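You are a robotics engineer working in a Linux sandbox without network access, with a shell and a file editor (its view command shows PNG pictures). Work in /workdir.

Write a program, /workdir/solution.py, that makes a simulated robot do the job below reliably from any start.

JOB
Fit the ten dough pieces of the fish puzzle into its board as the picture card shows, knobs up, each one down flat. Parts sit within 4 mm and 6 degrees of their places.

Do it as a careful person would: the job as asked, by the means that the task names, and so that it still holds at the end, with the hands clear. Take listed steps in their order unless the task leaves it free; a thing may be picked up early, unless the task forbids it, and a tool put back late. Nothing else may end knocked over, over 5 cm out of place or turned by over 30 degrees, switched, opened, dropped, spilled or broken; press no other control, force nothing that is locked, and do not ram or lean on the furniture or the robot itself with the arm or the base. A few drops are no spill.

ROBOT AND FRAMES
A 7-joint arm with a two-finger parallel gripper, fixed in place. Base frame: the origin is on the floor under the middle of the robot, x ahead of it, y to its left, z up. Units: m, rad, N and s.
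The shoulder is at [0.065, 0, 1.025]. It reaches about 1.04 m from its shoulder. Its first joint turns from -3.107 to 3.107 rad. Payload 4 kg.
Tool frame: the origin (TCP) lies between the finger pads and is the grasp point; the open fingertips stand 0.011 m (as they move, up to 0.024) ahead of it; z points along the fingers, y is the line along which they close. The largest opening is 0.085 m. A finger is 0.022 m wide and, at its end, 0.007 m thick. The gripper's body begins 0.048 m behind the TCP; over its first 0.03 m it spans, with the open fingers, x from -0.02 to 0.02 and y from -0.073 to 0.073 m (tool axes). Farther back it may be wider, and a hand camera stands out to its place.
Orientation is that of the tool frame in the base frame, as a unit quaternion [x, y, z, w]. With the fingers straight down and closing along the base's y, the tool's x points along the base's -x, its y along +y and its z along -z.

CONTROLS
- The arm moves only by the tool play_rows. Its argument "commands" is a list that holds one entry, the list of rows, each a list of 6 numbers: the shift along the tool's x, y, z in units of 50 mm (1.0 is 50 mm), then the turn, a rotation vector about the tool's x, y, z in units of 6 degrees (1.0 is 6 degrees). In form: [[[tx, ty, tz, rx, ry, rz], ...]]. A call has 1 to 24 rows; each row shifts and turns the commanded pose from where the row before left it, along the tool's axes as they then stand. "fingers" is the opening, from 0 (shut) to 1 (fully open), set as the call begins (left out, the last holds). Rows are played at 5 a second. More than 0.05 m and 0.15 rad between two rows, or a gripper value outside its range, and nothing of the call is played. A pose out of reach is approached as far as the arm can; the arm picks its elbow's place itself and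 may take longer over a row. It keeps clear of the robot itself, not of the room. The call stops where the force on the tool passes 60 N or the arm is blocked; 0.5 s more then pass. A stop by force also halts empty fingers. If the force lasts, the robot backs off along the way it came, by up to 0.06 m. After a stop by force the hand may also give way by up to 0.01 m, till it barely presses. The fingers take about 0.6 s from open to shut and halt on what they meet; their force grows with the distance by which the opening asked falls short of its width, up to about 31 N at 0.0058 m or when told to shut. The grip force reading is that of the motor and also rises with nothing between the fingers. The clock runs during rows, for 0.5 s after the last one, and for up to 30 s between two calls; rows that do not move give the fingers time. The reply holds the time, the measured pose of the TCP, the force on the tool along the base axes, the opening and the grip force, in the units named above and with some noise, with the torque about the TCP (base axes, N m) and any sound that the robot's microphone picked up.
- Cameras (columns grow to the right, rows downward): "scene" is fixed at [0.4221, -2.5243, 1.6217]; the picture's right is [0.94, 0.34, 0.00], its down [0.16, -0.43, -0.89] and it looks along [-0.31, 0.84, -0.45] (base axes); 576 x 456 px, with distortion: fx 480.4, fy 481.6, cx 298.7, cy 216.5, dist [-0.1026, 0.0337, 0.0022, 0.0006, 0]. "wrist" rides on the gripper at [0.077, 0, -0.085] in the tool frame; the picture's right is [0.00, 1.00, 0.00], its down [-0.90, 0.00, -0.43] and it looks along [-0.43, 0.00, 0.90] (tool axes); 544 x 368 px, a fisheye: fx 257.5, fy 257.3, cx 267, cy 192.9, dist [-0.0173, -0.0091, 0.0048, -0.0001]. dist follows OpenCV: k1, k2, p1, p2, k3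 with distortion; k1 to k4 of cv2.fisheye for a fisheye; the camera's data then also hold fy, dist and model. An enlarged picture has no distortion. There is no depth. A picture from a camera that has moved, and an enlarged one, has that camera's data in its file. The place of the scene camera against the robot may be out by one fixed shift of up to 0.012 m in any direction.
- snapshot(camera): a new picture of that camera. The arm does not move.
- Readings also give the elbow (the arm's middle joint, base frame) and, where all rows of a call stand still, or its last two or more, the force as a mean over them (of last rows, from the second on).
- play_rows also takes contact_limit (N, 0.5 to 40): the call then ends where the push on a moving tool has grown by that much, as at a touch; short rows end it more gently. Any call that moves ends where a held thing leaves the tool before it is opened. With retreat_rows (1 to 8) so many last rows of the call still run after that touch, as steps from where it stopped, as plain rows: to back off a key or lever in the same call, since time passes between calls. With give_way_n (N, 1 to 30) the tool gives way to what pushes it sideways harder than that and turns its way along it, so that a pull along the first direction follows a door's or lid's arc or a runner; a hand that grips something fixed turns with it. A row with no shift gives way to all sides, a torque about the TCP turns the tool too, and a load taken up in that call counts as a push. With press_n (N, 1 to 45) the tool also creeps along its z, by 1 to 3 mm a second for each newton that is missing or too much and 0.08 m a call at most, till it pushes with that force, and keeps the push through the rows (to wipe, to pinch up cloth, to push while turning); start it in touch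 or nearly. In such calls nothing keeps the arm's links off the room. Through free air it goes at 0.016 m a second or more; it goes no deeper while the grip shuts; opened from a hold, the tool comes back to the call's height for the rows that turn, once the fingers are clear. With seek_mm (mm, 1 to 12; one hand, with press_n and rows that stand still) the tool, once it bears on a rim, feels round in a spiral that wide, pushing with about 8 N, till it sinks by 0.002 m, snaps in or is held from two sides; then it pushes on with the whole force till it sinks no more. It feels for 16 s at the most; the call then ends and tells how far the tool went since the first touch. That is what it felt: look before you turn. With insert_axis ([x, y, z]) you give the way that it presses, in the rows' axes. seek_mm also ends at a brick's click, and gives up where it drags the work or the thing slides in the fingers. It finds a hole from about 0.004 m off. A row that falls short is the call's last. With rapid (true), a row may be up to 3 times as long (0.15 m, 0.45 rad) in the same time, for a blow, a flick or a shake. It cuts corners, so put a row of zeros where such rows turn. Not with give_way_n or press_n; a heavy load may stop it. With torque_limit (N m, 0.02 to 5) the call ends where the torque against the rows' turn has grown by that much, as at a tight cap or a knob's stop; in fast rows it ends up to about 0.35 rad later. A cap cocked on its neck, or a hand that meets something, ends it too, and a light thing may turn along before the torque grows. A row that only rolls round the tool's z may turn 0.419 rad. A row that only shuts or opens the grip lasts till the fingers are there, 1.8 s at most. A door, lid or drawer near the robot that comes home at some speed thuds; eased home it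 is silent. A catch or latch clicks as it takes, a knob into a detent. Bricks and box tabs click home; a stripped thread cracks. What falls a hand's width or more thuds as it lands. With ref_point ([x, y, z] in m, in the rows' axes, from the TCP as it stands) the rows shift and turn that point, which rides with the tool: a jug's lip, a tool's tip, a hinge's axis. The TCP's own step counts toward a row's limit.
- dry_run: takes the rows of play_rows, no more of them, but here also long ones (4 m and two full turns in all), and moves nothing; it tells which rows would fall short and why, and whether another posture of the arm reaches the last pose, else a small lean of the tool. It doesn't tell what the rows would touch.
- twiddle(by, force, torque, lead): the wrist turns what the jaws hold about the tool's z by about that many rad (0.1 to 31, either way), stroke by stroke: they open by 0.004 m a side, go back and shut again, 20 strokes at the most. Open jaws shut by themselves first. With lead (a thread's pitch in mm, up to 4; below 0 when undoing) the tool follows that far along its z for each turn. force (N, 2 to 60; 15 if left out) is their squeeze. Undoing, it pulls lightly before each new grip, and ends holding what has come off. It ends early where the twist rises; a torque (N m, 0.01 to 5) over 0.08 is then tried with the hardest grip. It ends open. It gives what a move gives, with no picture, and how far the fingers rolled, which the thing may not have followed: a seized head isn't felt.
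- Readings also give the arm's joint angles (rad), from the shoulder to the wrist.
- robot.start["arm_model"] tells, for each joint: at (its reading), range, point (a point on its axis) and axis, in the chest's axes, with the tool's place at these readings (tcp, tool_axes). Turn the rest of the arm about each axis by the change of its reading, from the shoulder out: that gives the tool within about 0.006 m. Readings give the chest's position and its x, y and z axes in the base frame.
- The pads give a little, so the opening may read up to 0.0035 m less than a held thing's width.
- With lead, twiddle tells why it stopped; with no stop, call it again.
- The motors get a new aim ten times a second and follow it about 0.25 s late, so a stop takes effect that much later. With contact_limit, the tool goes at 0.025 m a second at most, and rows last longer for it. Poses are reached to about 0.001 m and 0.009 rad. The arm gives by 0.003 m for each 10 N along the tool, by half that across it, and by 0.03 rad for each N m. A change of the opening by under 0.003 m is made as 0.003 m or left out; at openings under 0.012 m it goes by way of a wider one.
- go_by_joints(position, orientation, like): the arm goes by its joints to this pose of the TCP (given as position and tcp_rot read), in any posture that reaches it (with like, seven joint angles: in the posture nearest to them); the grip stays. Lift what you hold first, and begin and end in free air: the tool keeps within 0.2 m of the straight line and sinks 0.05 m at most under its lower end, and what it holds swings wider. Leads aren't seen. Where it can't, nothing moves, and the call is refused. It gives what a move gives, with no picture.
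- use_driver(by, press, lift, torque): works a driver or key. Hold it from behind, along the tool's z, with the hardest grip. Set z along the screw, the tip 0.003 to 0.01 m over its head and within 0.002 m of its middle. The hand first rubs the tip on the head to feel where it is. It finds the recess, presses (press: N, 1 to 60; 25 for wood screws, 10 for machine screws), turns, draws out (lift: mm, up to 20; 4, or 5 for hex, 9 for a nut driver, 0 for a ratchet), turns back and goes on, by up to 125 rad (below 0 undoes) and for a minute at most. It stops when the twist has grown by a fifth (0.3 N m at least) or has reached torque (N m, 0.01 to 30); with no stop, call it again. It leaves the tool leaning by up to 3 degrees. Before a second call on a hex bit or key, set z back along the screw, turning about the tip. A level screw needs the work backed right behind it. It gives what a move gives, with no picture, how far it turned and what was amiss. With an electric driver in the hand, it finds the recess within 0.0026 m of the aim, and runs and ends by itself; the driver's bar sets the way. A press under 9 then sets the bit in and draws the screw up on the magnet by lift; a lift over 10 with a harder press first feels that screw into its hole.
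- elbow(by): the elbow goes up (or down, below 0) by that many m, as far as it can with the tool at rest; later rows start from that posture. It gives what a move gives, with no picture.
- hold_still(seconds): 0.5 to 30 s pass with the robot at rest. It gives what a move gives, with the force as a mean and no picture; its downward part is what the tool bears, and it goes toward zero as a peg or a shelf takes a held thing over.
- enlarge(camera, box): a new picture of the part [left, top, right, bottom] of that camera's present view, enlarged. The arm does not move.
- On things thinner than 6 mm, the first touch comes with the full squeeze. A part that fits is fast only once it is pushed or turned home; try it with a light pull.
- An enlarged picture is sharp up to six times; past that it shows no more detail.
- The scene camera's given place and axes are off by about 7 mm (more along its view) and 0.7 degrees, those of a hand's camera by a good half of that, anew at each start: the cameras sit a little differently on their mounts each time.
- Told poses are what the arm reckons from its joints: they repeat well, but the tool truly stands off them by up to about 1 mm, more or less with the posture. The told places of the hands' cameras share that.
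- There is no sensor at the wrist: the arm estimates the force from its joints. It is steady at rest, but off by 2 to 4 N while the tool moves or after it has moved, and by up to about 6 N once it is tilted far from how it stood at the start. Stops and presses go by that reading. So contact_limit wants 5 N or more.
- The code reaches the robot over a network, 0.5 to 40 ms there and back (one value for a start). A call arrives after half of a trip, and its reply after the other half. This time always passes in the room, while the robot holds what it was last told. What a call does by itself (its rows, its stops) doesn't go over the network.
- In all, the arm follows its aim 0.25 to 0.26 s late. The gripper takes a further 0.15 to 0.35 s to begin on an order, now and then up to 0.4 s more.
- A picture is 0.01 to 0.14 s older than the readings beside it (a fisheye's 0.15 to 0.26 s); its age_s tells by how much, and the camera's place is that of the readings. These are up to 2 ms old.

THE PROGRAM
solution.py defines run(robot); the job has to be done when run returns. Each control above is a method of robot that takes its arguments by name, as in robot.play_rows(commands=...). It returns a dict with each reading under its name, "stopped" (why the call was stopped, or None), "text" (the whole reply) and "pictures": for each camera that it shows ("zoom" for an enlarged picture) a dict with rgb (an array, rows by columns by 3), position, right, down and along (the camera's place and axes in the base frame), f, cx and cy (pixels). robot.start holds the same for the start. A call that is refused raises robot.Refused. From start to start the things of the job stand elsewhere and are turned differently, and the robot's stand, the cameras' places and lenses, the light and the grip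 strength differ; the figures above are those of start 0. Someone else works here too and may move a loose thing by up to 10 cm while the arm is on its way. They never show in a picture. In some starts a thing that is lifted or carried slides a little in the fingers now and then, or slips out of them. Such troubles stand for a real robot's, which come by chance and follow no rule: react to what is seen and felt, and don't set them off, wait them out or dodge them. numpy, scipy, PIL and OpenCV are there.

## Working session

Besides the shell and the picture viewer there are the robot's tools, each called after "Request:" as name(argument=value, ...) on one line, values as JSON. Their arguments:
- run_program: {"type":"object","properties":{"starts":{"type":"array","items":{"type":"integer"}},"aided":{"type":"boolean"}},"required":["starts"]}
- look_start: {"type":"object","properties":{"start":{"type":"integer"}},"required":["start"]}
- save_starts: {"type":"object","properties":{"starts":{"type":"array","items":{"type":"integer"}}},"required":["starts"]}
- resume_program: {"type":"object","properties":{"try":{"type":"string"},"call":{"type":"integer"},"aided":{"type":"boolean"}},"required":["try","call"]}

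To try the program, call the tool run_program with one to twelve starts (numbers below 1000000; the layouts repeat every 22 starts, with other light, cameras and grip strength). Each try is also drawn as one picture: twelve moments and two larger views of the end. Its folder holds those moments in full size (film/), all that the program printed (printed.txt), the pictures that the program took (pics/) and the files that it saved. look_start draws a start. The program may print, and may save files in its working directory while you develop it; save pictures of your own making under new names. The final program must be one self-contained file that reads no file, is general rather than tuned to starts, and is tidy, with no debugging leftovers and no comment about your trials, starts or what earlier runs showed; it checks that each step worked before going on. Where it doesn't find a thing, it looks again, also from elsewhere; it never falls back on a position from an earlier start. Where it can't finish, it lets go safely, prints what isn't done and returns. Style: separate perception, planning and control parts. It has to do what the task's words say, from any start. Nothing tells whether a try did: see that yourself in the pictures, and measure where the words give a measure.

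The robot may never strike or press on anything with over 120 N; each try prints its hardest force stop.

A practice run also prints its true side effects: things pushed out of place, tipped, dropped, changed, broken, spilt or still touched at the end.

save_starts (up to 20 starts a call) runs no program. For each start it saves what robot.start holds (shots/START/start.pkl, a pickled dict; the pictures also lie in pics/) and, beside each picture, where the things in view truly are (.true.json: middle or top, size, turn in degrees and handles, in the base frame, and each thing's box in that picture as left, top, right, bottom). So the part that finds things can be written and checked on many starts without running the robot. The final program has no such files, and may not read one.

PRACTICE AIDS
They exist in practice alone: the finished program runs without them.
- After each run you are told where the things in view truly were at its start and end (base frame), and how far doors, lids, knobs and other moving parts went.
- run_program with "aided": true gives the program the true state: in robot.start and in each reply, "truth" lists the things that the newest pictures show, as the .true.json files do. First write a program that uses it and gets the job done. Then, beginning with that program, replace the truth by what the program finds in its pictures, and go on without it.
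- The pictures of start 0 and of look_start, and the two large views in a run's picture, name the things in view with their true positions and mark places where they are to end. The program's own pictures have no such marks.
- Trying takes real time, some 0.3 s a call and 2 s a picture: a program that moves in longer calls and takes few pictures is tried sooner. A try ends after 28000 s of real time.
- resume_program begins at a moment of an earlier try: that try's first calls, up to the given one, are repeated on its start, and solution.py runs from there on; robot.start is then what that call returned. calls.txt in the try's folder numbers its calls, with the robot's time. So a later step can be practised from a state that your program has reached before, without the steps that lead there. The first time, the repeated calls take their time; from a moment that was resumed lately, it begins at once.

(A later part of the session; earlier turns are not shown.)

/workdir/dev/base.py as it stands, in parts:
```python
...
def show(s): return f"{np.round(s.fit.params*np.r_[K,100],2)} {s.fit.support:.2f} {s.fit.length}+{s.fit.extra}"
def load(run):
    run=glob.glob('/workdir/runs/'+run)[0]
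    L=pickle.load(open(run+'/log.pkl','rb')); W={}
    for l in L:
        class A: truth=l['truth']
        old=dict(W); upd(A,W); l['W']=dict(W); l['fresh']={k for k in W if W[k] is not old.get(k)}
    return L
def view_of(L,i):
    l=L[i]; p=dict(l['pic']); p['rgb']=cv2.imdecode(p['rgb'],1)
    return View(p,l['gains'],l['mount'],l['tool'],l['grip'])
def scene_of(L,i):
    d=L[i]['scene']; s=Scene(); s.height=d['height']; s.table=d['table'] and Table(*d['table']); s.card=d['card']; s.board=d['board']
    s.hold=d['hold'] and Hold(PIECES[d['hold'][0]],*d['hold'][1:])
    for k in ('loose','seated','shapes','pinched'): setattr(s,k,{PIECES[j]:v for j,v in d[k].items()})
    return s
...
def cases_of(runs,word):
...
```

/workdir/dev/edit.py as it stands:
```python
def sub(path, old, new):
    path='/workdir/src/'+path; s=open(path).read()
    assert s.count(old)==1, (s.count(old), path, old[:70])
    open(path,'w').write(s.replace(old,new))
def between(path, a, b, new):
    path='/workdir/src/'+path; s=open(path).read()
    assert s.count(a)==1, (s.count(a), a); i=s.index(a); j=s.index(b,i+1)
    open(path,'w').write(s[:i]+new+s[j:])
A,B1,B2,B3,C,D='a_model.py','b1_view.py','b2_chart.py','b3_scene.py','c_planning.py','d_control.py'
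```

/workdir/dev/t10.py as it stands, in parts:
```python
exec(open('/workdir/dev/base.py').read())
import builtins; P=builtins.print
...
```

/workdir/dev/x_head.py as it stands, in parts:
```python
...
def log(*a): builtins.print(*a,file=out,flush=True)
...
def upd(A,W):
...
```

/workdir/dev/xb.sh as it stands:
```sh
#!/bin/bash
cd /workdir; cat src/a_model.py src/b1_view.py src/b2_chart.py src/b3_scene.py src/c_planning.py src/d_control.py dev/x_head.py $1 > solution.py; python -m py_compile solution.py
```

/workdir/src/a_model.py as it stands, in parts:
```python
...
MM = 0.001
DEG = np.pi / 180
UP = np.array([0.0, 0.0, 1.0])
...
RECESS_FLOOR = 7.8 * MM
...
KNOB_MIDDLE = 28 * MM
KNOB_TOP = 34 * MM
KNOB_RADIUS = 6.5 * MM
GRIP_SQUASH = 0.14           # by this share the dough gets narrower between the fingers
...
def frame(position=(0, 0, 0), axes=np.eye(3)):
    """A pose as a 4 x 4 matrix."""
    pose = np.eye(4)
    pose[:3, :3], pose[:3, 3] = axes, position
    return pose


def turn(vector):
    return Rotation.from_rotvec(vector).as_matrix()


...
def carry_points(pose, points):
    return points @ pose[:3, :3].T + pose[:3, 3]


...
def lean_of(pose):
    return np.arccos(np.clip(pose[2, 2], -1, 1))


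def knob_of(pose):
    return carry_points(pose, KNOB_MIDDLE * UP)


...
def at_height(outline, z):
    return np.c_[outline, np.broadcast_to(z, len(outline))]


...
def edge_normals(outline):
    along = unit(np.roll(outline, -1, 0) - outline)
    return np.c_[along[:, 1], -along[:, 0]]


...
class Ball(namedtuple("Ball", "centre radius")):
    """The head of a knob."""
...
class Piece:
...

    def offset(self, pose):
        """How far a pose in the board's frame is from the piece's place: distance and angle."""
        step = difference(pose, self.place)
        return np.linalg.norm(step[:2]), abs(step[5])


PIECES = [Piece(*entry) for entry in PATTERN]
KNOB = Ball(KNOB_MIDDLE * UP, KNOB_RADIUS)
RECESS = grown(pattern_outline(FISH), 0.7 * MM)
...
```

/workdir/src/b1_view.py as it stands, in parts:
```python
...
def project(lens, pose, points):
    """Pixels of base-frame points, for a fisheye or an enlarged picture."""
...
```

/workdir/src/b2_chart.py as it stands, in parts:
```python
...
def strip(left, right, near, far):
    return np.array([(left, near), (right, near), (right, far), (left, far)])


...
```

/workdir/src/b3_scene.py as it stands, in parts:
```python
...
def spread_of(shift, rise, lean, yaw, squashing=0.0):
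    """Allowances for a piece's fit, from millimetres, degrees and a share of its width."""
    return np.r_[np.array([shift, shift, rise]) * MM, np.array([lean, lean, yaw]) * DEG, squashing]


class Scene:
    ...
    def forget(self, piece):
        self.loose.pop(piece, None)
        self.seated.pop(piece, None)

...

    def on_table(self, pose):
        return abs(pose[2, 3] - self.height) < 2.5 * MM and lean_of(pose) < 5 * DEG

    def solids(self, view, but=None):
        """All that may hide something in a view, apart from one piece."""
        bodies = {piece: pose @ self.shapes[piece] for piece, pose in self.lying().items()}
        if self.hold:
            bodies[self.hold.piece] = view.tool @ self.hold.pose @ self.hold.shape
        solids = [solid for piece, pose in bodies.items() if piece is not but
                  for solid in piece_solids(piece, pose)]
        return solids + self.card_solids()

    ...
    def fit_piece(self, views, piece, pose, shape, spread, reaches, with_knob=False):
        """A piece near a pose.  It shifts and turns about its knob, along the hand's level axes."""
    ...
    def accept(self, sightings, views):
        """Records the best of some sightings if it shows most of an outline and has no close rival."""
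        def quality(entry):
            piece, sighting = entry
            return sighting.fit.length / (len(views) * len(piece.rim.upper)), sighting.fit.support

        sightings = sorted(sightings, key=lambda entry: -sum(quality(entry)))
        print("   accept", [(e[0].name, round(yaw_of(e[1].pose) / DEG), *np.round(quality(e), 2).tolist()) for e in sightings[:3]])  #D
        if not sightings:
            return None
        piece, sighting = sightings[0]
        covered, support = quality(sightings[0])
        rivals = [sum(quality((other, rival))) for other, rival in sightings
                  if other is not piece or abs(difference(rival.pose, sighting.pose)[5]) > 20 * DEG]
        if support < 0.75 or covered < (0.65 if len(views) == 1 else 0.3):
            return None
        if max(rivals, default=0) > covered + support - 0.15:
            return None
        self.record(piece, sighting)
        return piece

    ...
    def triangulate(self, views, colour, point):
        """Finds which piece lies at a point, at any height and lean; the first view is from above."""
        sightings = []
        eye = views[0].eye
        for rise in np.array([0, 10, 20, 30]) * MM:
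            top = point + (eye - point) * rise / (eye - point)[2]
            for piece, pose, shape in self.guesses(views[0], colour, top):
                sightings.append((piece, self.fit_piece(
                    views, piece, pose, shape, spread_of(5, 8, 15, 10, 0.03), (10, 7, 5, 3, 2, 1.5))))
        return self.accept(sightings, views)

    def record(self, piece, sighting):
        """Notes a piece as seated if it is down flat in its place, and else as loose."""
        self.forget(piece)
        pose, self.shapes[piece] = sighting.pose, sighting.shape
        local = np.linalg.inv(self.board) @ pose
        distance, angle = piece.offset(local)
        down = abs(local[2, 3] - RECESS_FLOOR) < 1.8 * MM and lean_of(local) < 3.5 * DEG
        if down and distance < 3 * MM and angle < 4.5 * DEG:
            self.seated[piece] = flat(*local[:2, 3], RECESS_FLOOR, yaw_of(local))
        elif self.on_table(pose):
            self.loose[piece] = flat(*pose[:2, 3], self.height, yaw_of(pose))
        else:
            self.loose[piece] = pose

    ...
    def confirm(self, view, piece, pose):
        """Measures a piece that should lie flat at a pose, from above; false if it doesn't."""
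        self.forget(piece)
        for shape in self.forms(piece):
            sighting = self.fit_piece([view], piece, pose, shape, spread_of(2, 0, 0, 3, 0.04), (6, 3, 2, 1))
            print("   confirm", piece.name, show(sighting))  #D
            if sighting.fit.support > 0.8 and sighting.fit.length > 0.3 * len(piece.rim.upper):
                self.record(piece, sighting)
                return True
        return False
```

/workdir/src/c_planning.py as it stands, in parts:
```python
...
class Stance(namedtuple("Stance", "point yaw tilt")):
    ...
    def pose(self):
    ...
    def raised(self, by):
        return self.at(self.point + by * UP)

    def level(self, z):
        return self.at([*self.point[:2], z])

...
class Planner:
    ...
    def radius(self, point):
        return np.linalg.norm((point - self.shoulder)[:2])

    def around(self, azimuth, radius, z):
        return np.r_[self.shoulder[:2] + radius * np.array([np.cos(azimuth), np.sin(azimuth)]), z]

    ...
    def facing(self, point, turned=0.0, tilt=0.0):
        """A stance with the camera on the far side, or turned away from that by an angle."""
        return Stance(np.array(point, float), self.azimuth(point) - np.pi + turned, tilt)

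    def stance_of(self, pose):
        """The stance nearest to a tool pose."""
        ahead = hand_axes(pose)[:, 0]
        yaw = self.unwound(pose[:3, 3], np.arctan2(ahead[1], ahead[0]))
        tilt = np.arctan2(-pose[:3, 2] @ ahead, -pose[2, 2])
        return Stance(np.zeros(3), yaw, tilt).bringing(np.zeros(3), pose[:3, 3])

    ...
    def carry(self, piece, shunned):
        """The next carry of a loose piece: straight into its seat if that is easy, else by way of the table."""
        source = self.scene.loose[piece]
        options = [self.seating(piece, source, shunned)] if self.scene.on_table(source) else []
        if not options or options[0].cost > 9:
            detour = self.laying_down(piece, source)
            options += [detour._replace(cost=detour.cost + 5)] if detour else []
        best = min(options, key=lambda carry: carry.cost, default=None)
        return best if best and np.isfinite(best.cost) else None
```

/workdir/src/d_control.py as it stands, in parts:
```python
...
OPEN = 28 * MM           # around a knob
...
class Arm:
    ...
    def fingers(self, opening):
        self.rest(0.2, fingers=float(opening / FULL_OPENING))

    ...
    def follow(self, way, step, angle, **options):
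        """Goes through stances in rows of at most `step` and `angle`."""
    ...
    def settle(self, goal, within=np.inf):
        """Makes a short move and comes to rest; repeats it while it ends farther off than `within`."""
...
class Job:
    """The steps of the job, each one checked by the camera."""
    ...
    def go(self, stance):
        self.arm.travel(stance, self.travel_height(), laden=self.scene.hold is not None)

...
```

```bash
cd /workdir; python - <<'EOF'
exec(open('/workdir/dev/edit.py').read())
sub(A,'KNOB_RADIUS = 6.5 * MM','KNOB_RADIUS = 7 * MM')
sub(A,'KNOB = Ball(KNOB_MIDDLE * UP, KNOB_RADIUS)','KNOB = Ball((KNOB_MIDDLE + 1.4 * MM) * UP, KNOB_RADIUS)')
sub(A,'''    def offset(self, pose):''','''    def lies_flat(self, pose, height):
        """Whether all corners are down at a height, and none rests on the board or on another piece."""
        corners = carry_points(pose, at_height(self.outline, 0))[:, 2] - height
        return abs(corners).max() < 4.5 * MM

    def offset(self, pose):''')
between(B3,'    def on_table(self, pose):','    def solids(self','''    def on_table(self, piece):
        return piece.lies_flat(self.loose[piece], self.height)

''')
sub(C,"if self.scene.on_table(source) else []","if self.scene.on_table(piece) else []")
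sub(B3,'''        down = abs(local[2, 3] - RECESS_FLOOR) < 1.8 * MM and lean_of(local) < 3.5 * DEG
        if down and distance < 3 * MM and angle < 4.5 * DEG:''','''        if piece.lies_flat(local, RECESS_FLOOR) and distance < 3 * MM and angle < 4.5 * DEG:''')
sub(B3,"elif self.on_table(pose):","elif piece.lies_flat(pose, self.height):")
sub(B3,'''                sightings.append((piece, self.fit_piece(
                    views, piece, pose, shape, spread_of(5, 8, 15, 10, 0.03), (10, 7, 5, 3, 2, 1.5))))''','''                rough = self.fit_piece(views, piece, pose, shape, spread_of(5, 8, 15, 10, 0.03), (10, 7, 5), True)
                sightings.append((piece, self.fit_piece(
                    views, piece, rough.pose, rough.shape, spread_of(3, 5, 8, 5, 0.02), (5, 3, 2, 1.5), True)))''')
between(B3,'''            sighting = self.fit_piece([view], piece, pose, shape, spread_of(2, 0, 0, 3, 0.04)''','''                self.record(piece, sighting)
                return True''','''            level = self.fit_piece([view], piece, pose, shape, spread_of(2, 0, 0, 3, 0.04), (6, 3))
            sighting = self.fit_piece([view], piece, level.pose, level.shape, spread_of(3, 4, 8, 2, 0.02), (4, 2, 1), True)
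            print("   confirm", piece.name, show(level), show(sighting))  #D
            fit = sighting.fit
            if fit.support > 0.65 and fit.length > 0.25 * len(piece.rim.upper) and fit.extra >= 8:
                if not piece.lies_flat(sighting.pose, pose[2, 3]):
                    return False
                sighting = self.fit_piece([view], piece, level.pose, level.shape, spread_of(1, 0, 0, 2, 0.02), (2, 1))
''')
EOF
cat > dev/t9.py <<'EOF'
exec(open('/workdir/dev/base.py').read())
import builtins; P=builtins.print
print=lambda *a,**k:None
R=[];N=[]
for r,L,i,t in cases_of(sys.argv[1:],'confirm'):
    k=[p.name for p in PIECES].index(t.split('[')[0].strip()[8:]); p=PIECES[k]; S=scene_of(L,i); v=view_of(L,i); W=L[i]['W']
    if not any(abs(W[j][2,3]-0.738)<0.002 for j in ((2,4) if k in (2,4) else (k,))): continue
    S.forget(p); row=[]; base=S.board@p.place
    e=np.random.default_rng(i).integers(len(p.outline)); n=np.r_[edge_normals(p.outline)[e],0]; piv=np.r_[p.outline[e],0]; w=((piv[:2]-p.outline)@n[:2]).max()
    tilt=frame(piv)@frame(axes=turn(np.cross(UP,n)*-0.009/w))@frame(-piv)
    for H in (np.eye(4),frame(-0.0125*UP),tilt):
        S.board=base@H@np.linalg.inv(p.place)
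        if H is not tilt or 1: 
            lv=S.fit_piece([v],p,base@H,S.shapes[p],spread_of(2,0,0,3,0.04),(6,3))
            g=S.fit_piece([v],p,lv.pose,lv.shape,spread_of(3,4,8,2,0.02),(4,2,1),True)
        z=carry_points(np.linalg.inv(base@H)@g.pose,at_height(p.outline,0))[:,2]*1e3
        row+=[g.fit.support,g.fit.length/len(p.rim.upper),g.fit.extra,abs(z).max()]
    R.append(row); N.append((r[4:],i,k))
R=np.array(R); P(len(R))
for j,nm in enumerate(('pos','raised','tilted')):
    q=R[:,4*j:4*j+4]; ok=(q[:,0]>0.65)&(q[:,1]>0.25)&(q[:,2]>=8)
    P(nm,'valid',ok.sum(),'sup',np.percentile(q[:,0],[0,10,50]),'knob',np.percentile(q[:,2],[0,10,50]),'z',np.percentile(q[ok,3],[0,10,50,90,100]),'flat',(q[ok,3]<4.5).sum())
P([(N[j],R[j,:4]) for j in range(len(R)) if not(R[j,0]>0.65 and R[j,1]>0.25 and R[j,2]>=8 and R[j,3]<3.5)])
P([(N[j],R[j,4:8]) for j in range(len(R)) if R[j,7]<4.5],[(N[j],R[j,8:]) for j in range(len(R)) if R[j,11]<4.5])
EOF
python dev/t9.py '034*'
```

```text
63
pos valid 60 sup [0.61 0.88 0.96] knob [ 0. 17. 26.] z [0.15 0.37 1.2  2.78 7.5 ] flat 59
raised valid 57 sup [0.6  0.71 0.88] knob [ 0.  17.2 25. ] z [ 0.83  4.14  8.08 11.52 13.14] flat 8
tilted valid 53 sup [0.43 0.84 0.95] knob [ 0.   4.2 24. ] z [ 2.73  5.28  7.66  9.84 10.84] flat 1
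[(('start1', 108, 2), array([ 0.93,  0.93, 24.  ,  4.31])), (('start1', 113, 5), array([ 1. ,  1. , 25. ,  7.5])), (('start1', 114, 0), array([ 0.61,  0.49, 20.  ,  5.29])), (('start2', 147, 5), array([ 0.97,  0.8 , 25.  ,  3.58])), (('start3', 74, 9), array([1.  , 0.29, 0.  , 0.3 ])), (('start3', 79, 9), array([0.97, 0.28, 0.  , 0.82]))]
[(('start1', 53, 7), array([ 0.8 ,  0.8 , 30.  ,  3.52])), (('start1', 107, 9), array([ 0.86,  0.86, 23.  ,  4.31])), (('start1', 110, 7), array([ 0.75,  0.69, 18.  ,  3.34])), (('start1', 112, 6), array([ 0.89,  0.86, 21.  ,  1.58])), (('start1', 114, 0), array([ 0.79,  0.79, 20.  ,  3.14])), (('start1', 115, 8), array([ 0.95,  0.95, 23.  ,  3.88])), (('start2', 98, 6), array([ 0.75,  0.75, 40.  ,  4.3 ])), (('start2', 146, 6), array([ 0.89,  0.87, 22.  ,  0.83])), (('start3', 74, 9), array([1.  , 0.29, 0.  , 0.3 ])), (('start3', 79, 9), array([0.97, 0.29, 0.  , 1.02]))] [(('start1', 110, 7), array([0.84, 0.57, 4.  , 2.63])), (('start2', 61, 7), array([ 0.96,  0.61, 11.  ,  2.73])), (('start2', 141, 1), array([0.96, 0.49, 5.  , 4.11])), (('start2', 143, 7), array([1.  , 0.46, 1.  , 0.5 ])), (('start3', 74, 9), array([1.  , 0.29, 0.  , 0.31])), (('start3', 79, 9), array([0.97, 0.29, 0.  , 0.72])), (('start3', 80, 7), array([1.  , 0.44, 1.  , 0.53])), (('start3', 88, 7), array([0.84, 0.75, 1.  , 1.23]))]
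```

```bash
cd /workdir; for d in runs/01[789]_* runs/020_* runs/023_* runs/025_* runs/026_* runs/027_*; do [ -f $d/out.txt ] && echo "$d $(wc -l < $d/out.txt) S:$(grep -c 'S' $d/out.txt) :: $(head -2 $d/out.txt | tail -1| cut -c1-110)"; done; cat > /tmp/a.py <<'EOF'
import glob,numpy as np
for d in sorted(glob.glob('/workdir/runs/02[567]_*/out.txt')):
    R=[]
    for l in open(d):
        w=l.split()
        try: R.append((float(w[0]),'S' in l))
        except: pass
    R=np.array(R); print(d[14:25],[(a,int(R[(R[:,0]>=a)&(R[:,0]<a+0.4),1].sum()),int(((R[:,0]>=a)&(R[:,0]<a+0.4)).sum())) for a in (9.4,9.8,10.2,10.6,11.0,11.4,11.8,12.2)])
EOF
python /tmp/a.py
```

```text
runs/019_start3 23 S:1 :: 0.142 0 0 1.1/12.3/0.1 0.7/12.3/0.0 0.8/12.3/0.2 0.7/12.3/0.1 0.7/12.3/0.2 0.7/12.3/0.1
runs/019_start4 22 S:4 :: 0.142 0 0 1.1/13.1/3.2 0.7/12.7/2.4 0.7/12.3/2.5 0.7/12.3/2.4 0.7/12.3/1.6 0.7/12.3/2.1
runs/019_start5 22 S:2 :: 0.110 0 0 1.6/12.5/8.4 0.7/11.5/6.9 0.7/11.5/5.7 0.8/11.5/5.8 0.7/11.5/5.5 0.7/11.5/5.6
runs/019_start6 24 S:5 :: 0.150 0 0 1.2/13.2/2.3 0.7/13.2/1.1 0.7/13.2/1.4 0.7/13.2/1.3 0.7/13.2/0.9 0.8/13.2/1.1
runs/019_start7 24 S:4 :: 0.128 0 0 1.2/12.9/5.1 0.7/12.2/3.6 0.7/12.2/2.8 1.5/17.3/2.0S 0.7/11.2/1.9 0.7/10.9/1.9
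runs/020_start1 31 S:1 :: 9.55 0 1 28.4 8.8 27.5 9.7 27.5 | 1.1/12.1/9.2 0.7/11.7/7.0 0.7/11.7/6.3 0.7/11.7/5.8 0.7/11.7/6.1
runs/020_start4 34 S:1 :: 9.71 0 1 28.3 9.1 27.9 10.1 27.9 | 1.1/12.0/11.9 1.4/10.8/4.7 0.7/10.8/4.6 0.7/10.8/4.4 0.7/10.8/4.5
runs/020_start7 35 S:4 :: 10.89 0 1 27.5 10.9 27.5 10.9 27.5 | 1.5/12.2/6.7 0.7/11.9/4.4 0.7/11.9/3.7 0.7/11.9/4.2 0.8/11.9/3.7
runs/023_start0 0 S:0 :: 
runs/025_start0 27 S:10 :: 11.15 10.9 0 1 1.1/12.3/4.9 5.3/11.5/2.3 5.3/11.5/2.3 | 0.14 -0.24 -0.1 0.09 -0.03 0.17
runs/025_start3 44 S:7 :: 10.50 10.8 0 1 1.1/12.7/4.6 5.3/12.0/3.2 5.3/12.0/3.7 | -0.18 0.57 -0.2 -0.24 0.01 -0.17
runs/025_start5 44 S:4 :: 10.65 10.9 0 1 1.2/13.1/5.7 5.3/12.2/2.8 5.3/12.2/3.1 | -0.03 0.32 0.7 0.1 -0.12 -0.09
runs/025_start9 48 S:4 :: 9.46 8.5 0 1 1.6/11.9/6.6 5.4/11.6/5.1 5.3/11.6/5.3 | 0.2 0.21 0.3 -0.12 -0.14 -0.04
runs/026_start0 41 S:8 :: 10.70 0.2 0 1 1.3/11.9/6.9 0.8/11.5/5.8 5.3/11.5/5.0 | -0.16 0.36 -0.4 -0.15 0.16 0.04
runs/027_start0 41 S:6 :: 10.63 0.1 0 1 1.1/12.3/11.6 1.4/13.3/3.6 4.5/12.9/1.7 | -0.46 -0.54 -0.0 -0.02 -0.05 0.16
025_start0/ [(9.4, 1, 4), (9.8, 1, 5), (10.2, 1, 2), (10.6, 1, 3), (11.0, 1, 3), (11.4, 1, 3), (11.8, 1, 1), (12.2, 3, 6)]
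025_start3/ [(9.4, 0, 4), (9.8, 0, 4), (10.2, 0, 7), (10.6, 0, 8), (11.0, 0, 4), (11.4, 0, 3), (11.8, 4, 8), (12.2, 4, 5)]
025_start5/ [(9.4, 0, 5), (9.8, 0, 6), (10.2, 0, 3), (10.6, 0, 6), (11.0, 0, 3), (11.4, 0, 4), (11.8, 2, 8), (12.2, 2, 4)]
025_start9/ [(9.4, 0, 6), (9.8, 0, 7), (10.2, 0, 3), (10.6, 0, 3), (11.0, 0, 3), (11.4, 1, 7), (11.8, 1, 7), (12.2, 2, 6)]
026_start0/ [(9.4, 0, 0), (9.8, 0, 0), (10.2, 5, 12), (10.6, 2, 10), (11.0, 0, 12), (11.4, 1, 7), (11.8, 0, 0), (12.2, 0, 0)]
027_start0/ [(9.4, 0, 0), (9.8, 0, 0), (10.2, 2, 12), (10.6, 2, 13), (11.0, 2, 16), (11.4, 0, 0), (11.8, 0, 0), (12.2, 0, 0)]
```

```bash
cd /workdir; cat > dev/e20.py <<'EOF'
import time
def run(robot):
    J=Job(robot); A=J.arm; pl=J.planner; W={}; Z=[[0.]*6]
    def truth():
        class T: truth=robot.snapshot(camera='wrist')['truth']
        upd(T,W)
    A.fingers(OPEN); J.go(pl.facing(pl.around(45*DEG,0.45,1.1),0,0.2)); truth()
    S=[]; t0=time.time(); n=0
    for i in range(10):
        if i not in W or not 0.36<pl.radius(W[i][:3,3])<0.78: continue
        J.go(pl.facing(knob_of(W[i]),0,16*DEG).raised(0.03)); truth(); a=pl.facing(knob_of(W[i]),0,16*DEG)
        for k in range(3):
            if time.time()-t0>900: return
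            f=[10.5,10.9,12.2][k]*MM; A.settle(a)
            c=project(J.camera.first,A.pose()@J.camera.in_tool,a.point); box=[int(c[0]-70),int(c[1]-45),int(c[0]+70),int(c[1]+15)]
            tt=A.readings['t']; s=robot.play_rows(commands=[[[0,0,0.002,0,0,0]]],fingers=f/0.085); seq=[]
            for _ in range(26):
                p=robot.enlarge(camera='wrist',box=box)['pictures']['zoom']; seq.append((p['rgb'],p.get('age_s'),p.get('t'))); time.sleep(0.1)
            s2=robot.play_rows(commands=[Z]); log(i,f,s['t']-tt,s['grip_width'],s['grip_force'],s2['t']-tt,s2['grip_width'],s2['grip_force'],bool(s2['stopped']))
            S.append((i,f,seq))
            A.readings=robot.play_rows(commands=[Z],fingers=OPEN/0.085); A.stance=pl.stance_of(A.pose()); pickle.dump(S,open('seq.pkl','wb'))
            if s2['stopped']: break
        A.follow([a.raised(0.03)],0.015,0.1)
EOF
dev/xb.sh dev/e20.py
```

```text
(no output)
```

Request:
run_program(starts=[0], aided=true)

```text
start 0: the program ran to its end; ended at 276 s after 779 calls; force stops 0; side effects: none; picture: runs/035_start0/film.png
truly, at the start (base frame, m): puzzle board middle [0.47, 0.436, 0.738], turned -43.0 degrees; puzzle piece middle [0.701, 0.204, 0.747], turned -49.0 degrees; puzzle piece middle [0.408, 0.248, 0.747], turned -160.0 degrees; puzzle piece middle [0.459, 0.137, 0.747], turned 34.0 degrees; puzzle piece middle [0.308, 0.74, 0.747], turned 21.0 degrees; puzzle piece middle [0.532, 0.074, 0.747], turned -75.0 degrees; puzzle piece middle [0.222, 0.676, 0.747], turned 166.0 degrees; puzzle piece middle [0.56, 0.203, 0.747], turned 51.0 degrees; puzzle piece middle [0.212, 0.435, 0.747], turned 80.0 degrees; puzzle piece middle [0.629, 0.29, 0.747], turned -131.0 degrees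; puzzle piece middle [0.089, 0.548, 0.747], turned 162.0 degrees
truly, at the end (base frame, m): puzzle board middle [0.47, 0.436, 0.738], turned -43.0 degrees; puzzle piece middle [0.408, 0.248, 0.747], turned -159.0 degrees; puzzle piece middle [0.459, 0.137, 0.747], turned 34.0 degrees; puzzle piece middle [0.308, 0.74, 0.747], turned 20.0 degrees; puzzle piece middle [0.532, 0.074, 0.747], turned -77.0 degrees; puzzle piece middle [0.222, 0.676, 0.747], turned 166.0 degrees; puzzle piece middle [0.561, 0.201, 0.747], turned 52.0 degrees; puzzle piece middle [0.211, 0.436, 0.747], turned 78.0 degrees; puzzle piece middle [0.629, 0.289, 0.747], turned -131.0 degrees; puzzle piece middle [0.089, 0.548, 0.747], turned 162.0 degrees
truly, parts that move: top drawer slides from 0 (shut) to 475 (open) mm: 0 at the start, 0 to 0 on the way, 0 at the end; mini oven door turns from 0 (shut) to 88 (open) degrees: -0 at the start, -0 to -0 on the way, -0 at the end; second drawer slides from 0 (shut) to 475 (open) mm: 0 at the start, 0 to 0 on the way, 0 at the end
```

```bash
cd /workdir; cat runs/035_start0/out.txt | cut -c1-140; python - <<'EOF'
import pickle,cv2,numpy as np
S=pickle.load(open('/workdir/runs/035_start0/seq.pkl','rb')); print([x[1:] for x in S[0][2][:6]])
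cv2.imwrite('/tmp/a.png',np.hstack([S[0][2][j][0] for j in (0,10)])[...,::-1])
EOF
```

```text
0 0.0105 1.0999999999999996 0.0123 10.5 4.5 0.0112 0.3 True
1 0.0105 1.1999999999999993 0.0123 6.7 4.899999999999999 0.0115 5.0 False
1 0.0109 1.2999999999999972 0.0123 5.4 5.099999999999994 0.0119 4.3 False
1 0.012199999999999999 1.8999999999999986 0.0171 2.8 5.600000000000001 0.0123 0.1 False
2 0.0105 1.7999999999999972 0.0115 5.9 5.5 0.0115 5.7 False
2 0.0109 1.2999999999999972 0.0123 5.4 5.0 0.0119 4.0 False
2 0.012199999999999999 1.8999999999999915 0.0123 0.1 5.599999999999994 0.0123 0.5 False
3 0.0105 1.0 0.0123 7.3 4.799999999999997 0.0119 4.2 False
3 0.0109 1.0999999999999943 0.0129 8.3 4.599999999999994 0.0112 1.7 True
4 0.0105 1.7999999999999972 0.0115 3.6 5.5 0.0119 4.1 False
4 0.0109 1.0999999999999943 0.0123 6.1 4.900000000000006 0.0115 4.7 False
4 0.012199999999999999 1.9000000000000057 0.0206 1.5 5.600000000000023 0.0129 1.9 False
5 0.0105 1.0999999999999943 0.0112 18.0 4.699999999999989 0.0091 12.5 False
5 0.0109 1.0999999999999943 0.0112 1.7 4.699999999999989 0.0112 1.1 False
5 0.012199999999999999 1.1000000000000227 0.0119 0.0 4.800000000000011 0.0119 0.8 False
6 0.0105 2.1000000000000227 0.0105 30.6 5.600000000000023 0.0109 1.4 True
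7 0.0105 1.8999999999999773 0.0115 4.6 5.5 0.0115 4.9 False
7 0.0109 1.1999999999999886 0.0123 7.2 4.800000000000011 0.0115 4.0 False
7 0.012199999999999999 2.299999999999983 0.0217 0.1 6.0 0.0129 1.2 False
8 0.0105 1.0999999999999943 0.0119 9.5 4.5 0.0109 1.9 True
9 0.0105 1.5999999999999943 0.0119 3.9 5.199999999999989 0.0119 3.6 False
9 0.0109 1.099999999999966 0.0123 7.2 4.800000000000011 0.0115 2.6 False
9 0.012199999999999999 1.099999999999966 0.0129 0.7 4.7999999999999545 0.0129 0.6 False
[(0.252, None), (0.229, None), (0.226, None), (0.236, None), (0.256, None), (0.233, None)]
```

View /tmp/a.png

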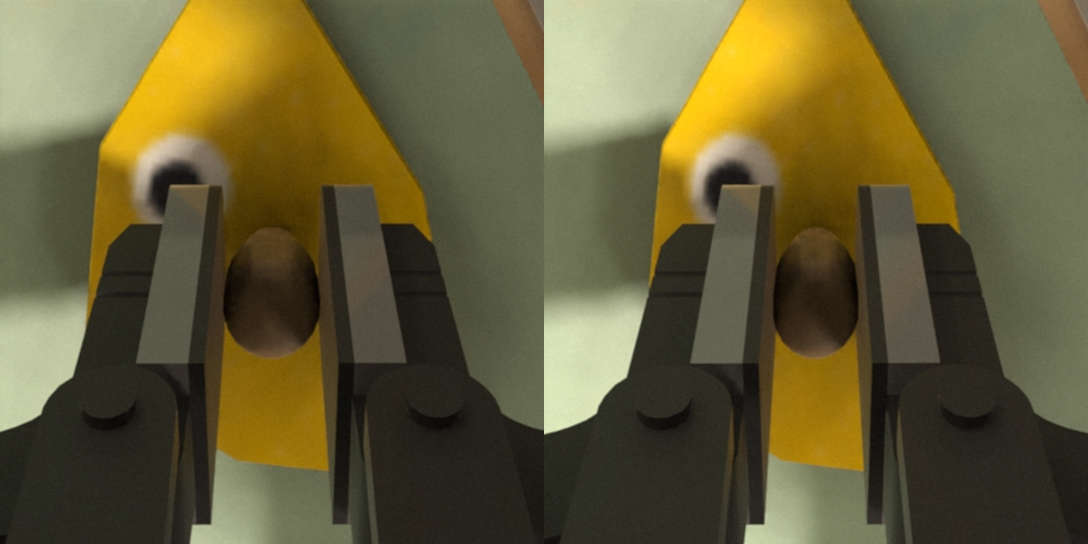

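```bash
cd /workdir; python - <<'EOF'
import pickle,cv2,numpy as np
S=pickle.load(open('/workdir/runs/035_start0/seq.pkl','rb')); O=[l.split() for l in open('/workdir/runs/035_start0/out.txt')]
def gap(im):
    g=im[340:385].astype(float).mean(2); d=cv2.GaussianBlur((g[:18].mean(0)-g[-15:].mean(0))[None],(0,0),1.5)[0]   # step from the light face to the dark one
    out=[]
    for a,b in ((60,272),(272,484)):
        w=np.clip(d[a:b]-0.5*d[a:b].max(),0,None); out.append((w*np.arange(a,b)).sum()/w.sum())
    return out[1]-out[0]
g0=gap(S[1][2][-1][0]); 
for (i,f,seq),o in zip(S,O):
    G=np.array([gap(x[0]) for x in seq]); mm=11.5+(G-g0)/ (g0/(11.5+9.0))
    print(i,'%.1f'%(f*1e3),'%.1f'%float(o[2]),'%4.1f'%float(o[4]),o[-1][0],' '.join('%4.1f'%v for v in mm[:22]))
EOF
```

```text
0 10.5 1.1 10.5 T 14.9 14.5 14.3 14.1 14.0 13.8 13.7 13.6 13.3 13.3 13.3 13.4 13.5 13.1 12.6 12.1 11.3 12.1 13.5 13.4 12.6 13.0
1 10.5 1.2  6.7 F 13.0 12.6 12.3 12.1 12.1 11.9 11.7 11.7 11.8 11.7 11.7 11.6 11.6 11.6 11.6 11.7 11.7 11.6 11.6 11.6 11.6 11.5
1 10.9 1.3  5.4 F 12.7 12.5 12.3 12.3 12.2 12.0 12.0 12.0 12.0 11.9 11.9 11.8 11.8 11.9 11.8 11.8 11.9 11.9 11.9 11.9 11.9 11.9
1 12.2 1.9  2.8 F 15.7 15.7 13.8 12.4 12.5 12.4 12.4 12.4 12.4 12.4 12.4 12.3 12.4 12.3 12.4 12.3 12.4 12.4 12.4 12.4 12.4 12.4
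2 10.5 1.8  5.9 F  9.1  9.1  9.0  9.0  9.0  9.1  9.0  9.0  9.1  9.0  9.0  9.0  9.0  9.0  9.0  9.0  9.0  9.0  9.0  9.0  9.0  9.0
2 10.9 1.3  5.4 F 10.0  9.9  9.7  9.6  9.6  9.5  9.5  9.5  9.4  9.3  9.3  9.3  9.3  9.3  9.3  9.3  9.3  9.3  9.3  9.3  9.4  9.3
2 12.2 1.9  0.1 F 15.8 15.8 11.5 10.2 10.3 10.3 10.3 10.3 10.3 10.3 10.3 10.3 10.3 10.3 10.3 10.3 10.3 10.3 10.3 10.3 10.3 10.3
3 10.5 1.0  7.3 F 13.8 13.6 14.0 14.2 14.3 14.6 14.6 14.6 14.4 14.5 14.3 14.3 14.9 14.5 13.4 13.7 13.7 13.7 13.4 13.6 13.7 13.7
3 10.9 1.1  8.3 T 12.7 13.1 13.1 13.2 15.2 15.6 14.4 11.8 14.7 14.9 10.3 18.2 13.7 12.7 12.5 12.6 12.9 14.7 15.3 15.1 14.6 13.9
4 10.5 1.8  3.6 F 10.3 10.4 10.4 10.4 10.4 10.4 10.5 10.5 10.5 10.5 10.5 10.4 10.4 10.4 10.5 10.5 10.5 10.5 10.5 10.4 10.4 10.5
4 10.9 1.1  6.1 F 11.2 11.0 10.9 10.7 10.6 10.5 10.5 10.5 10.4 10.4 10.4 10.4 10.4 10.3 10.3 10.4 10.4 10.3 10.3 10.3 10.3 10.3
4 12.2 1.9  1.5 F 15.9 15.9 14.9 11.6 11.6 11.5 11.4 11.4 11.3 11.3 11.3 11.3 11.2 11.2 11.2 11.2 11.2 11.1 11.2 11.2 11.2 11.2
5 10.5 1.1 18.0 F 15.6 15.1 14.7 14.1 13.7 11.9 12.1 12.0 12.0 16.3 15.9 15.8 15.3 14.9 14.2 13.9 13.6 13.3 13.1 13.1 13.0 12.9
5 10.9 1.1  1.7 F 16.0 16.0 15.9 15.8 15.9 15.8 15.7 15.7 15.8 15.7 15.7 15.6 15.7 15.7 15.8 15.7 15.6 15.7 15.6 15.7 15.6 15.7
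5 12.2 1.1  0.0 F 16.8 16.7 16.7 16.8 16.6 16.7 16.7 16.7 16.8 16.7 16.7 16.8 16.7 16.8 16.7 16.7 16.7 16.7 16.8 16.7 16.7 16.7
6 10.5 2.1 30.6 T 15.0 14.7 13.7 12.4 11.2 13.5 13.8 13.8 12.8 14.7 14.6 14.6 14.5 14.5 14.4 14.3 14.4 14.4 14.4 14.4 14.4 14.3
7 10.5 1.9  4.6 F 12.0 12.1 12.1 12.2 12.0 12.0 12.0 12.1 12.0 12.1 12.2 12.0 12.0 12.1 12.1 12.2 11.8 12.0 12.1 12.0 12.1 12.1
7 10.9 1.2  7.2 F 13.8 13.6 13.2 12.9 12.9 12.7 12.7 12.4 12.5 12.2 12.3 12.2 12.2 12.3 12.3 12.4 12.3 12.2 12.1 12.3 12.4 12.4
7 12.2 2.3  0.1 F 14.1 14.0 14.0 10.8 18.9 18.7 18.8 18.7 18.8 18.6 18.7 18.6 18.5 18.8 18.7 18.7 18.7 18.8 18.8 19.0 18.9 18.8
8 10.5 1.1  9.5 T 14.7 14.1 13.6 13.2 12.5 11.8 12.2 11.9 10.9 11.6 11.1 10.0 16.2 16.4 16.4 16.3 12.8 12.9 12.8 12.9 12.8 12.6
9 10.5 1.6  3.9 F 16.1 16.1 16.1 16.2 16.1 16.2 16.3 16.2 16.2 16.2 16.1 16.1 16.2 16.2 16.2 16.2 16.2 16.2 16.2 16.2 16.2 16.2
9 10.9 1.1  7.2 F 17.2 16.8 16.6 16.4 15.9 15.2 15.0 14.7 13.1 13.6 13.6 13.6 18.2 17.2 16.8 16.8 16.7 16.4 16.5 16.3 16.3 16.2
9 12.2 1.1  0.7 F 17.6 17.5 17.5 17.4 17.4 17.5 17.4 17.3 17.4 17.4 17.3 17.3 17.3 17.4 17.3 17.3 17.2 17.4 17.3 17.3 17.3 17.3
```

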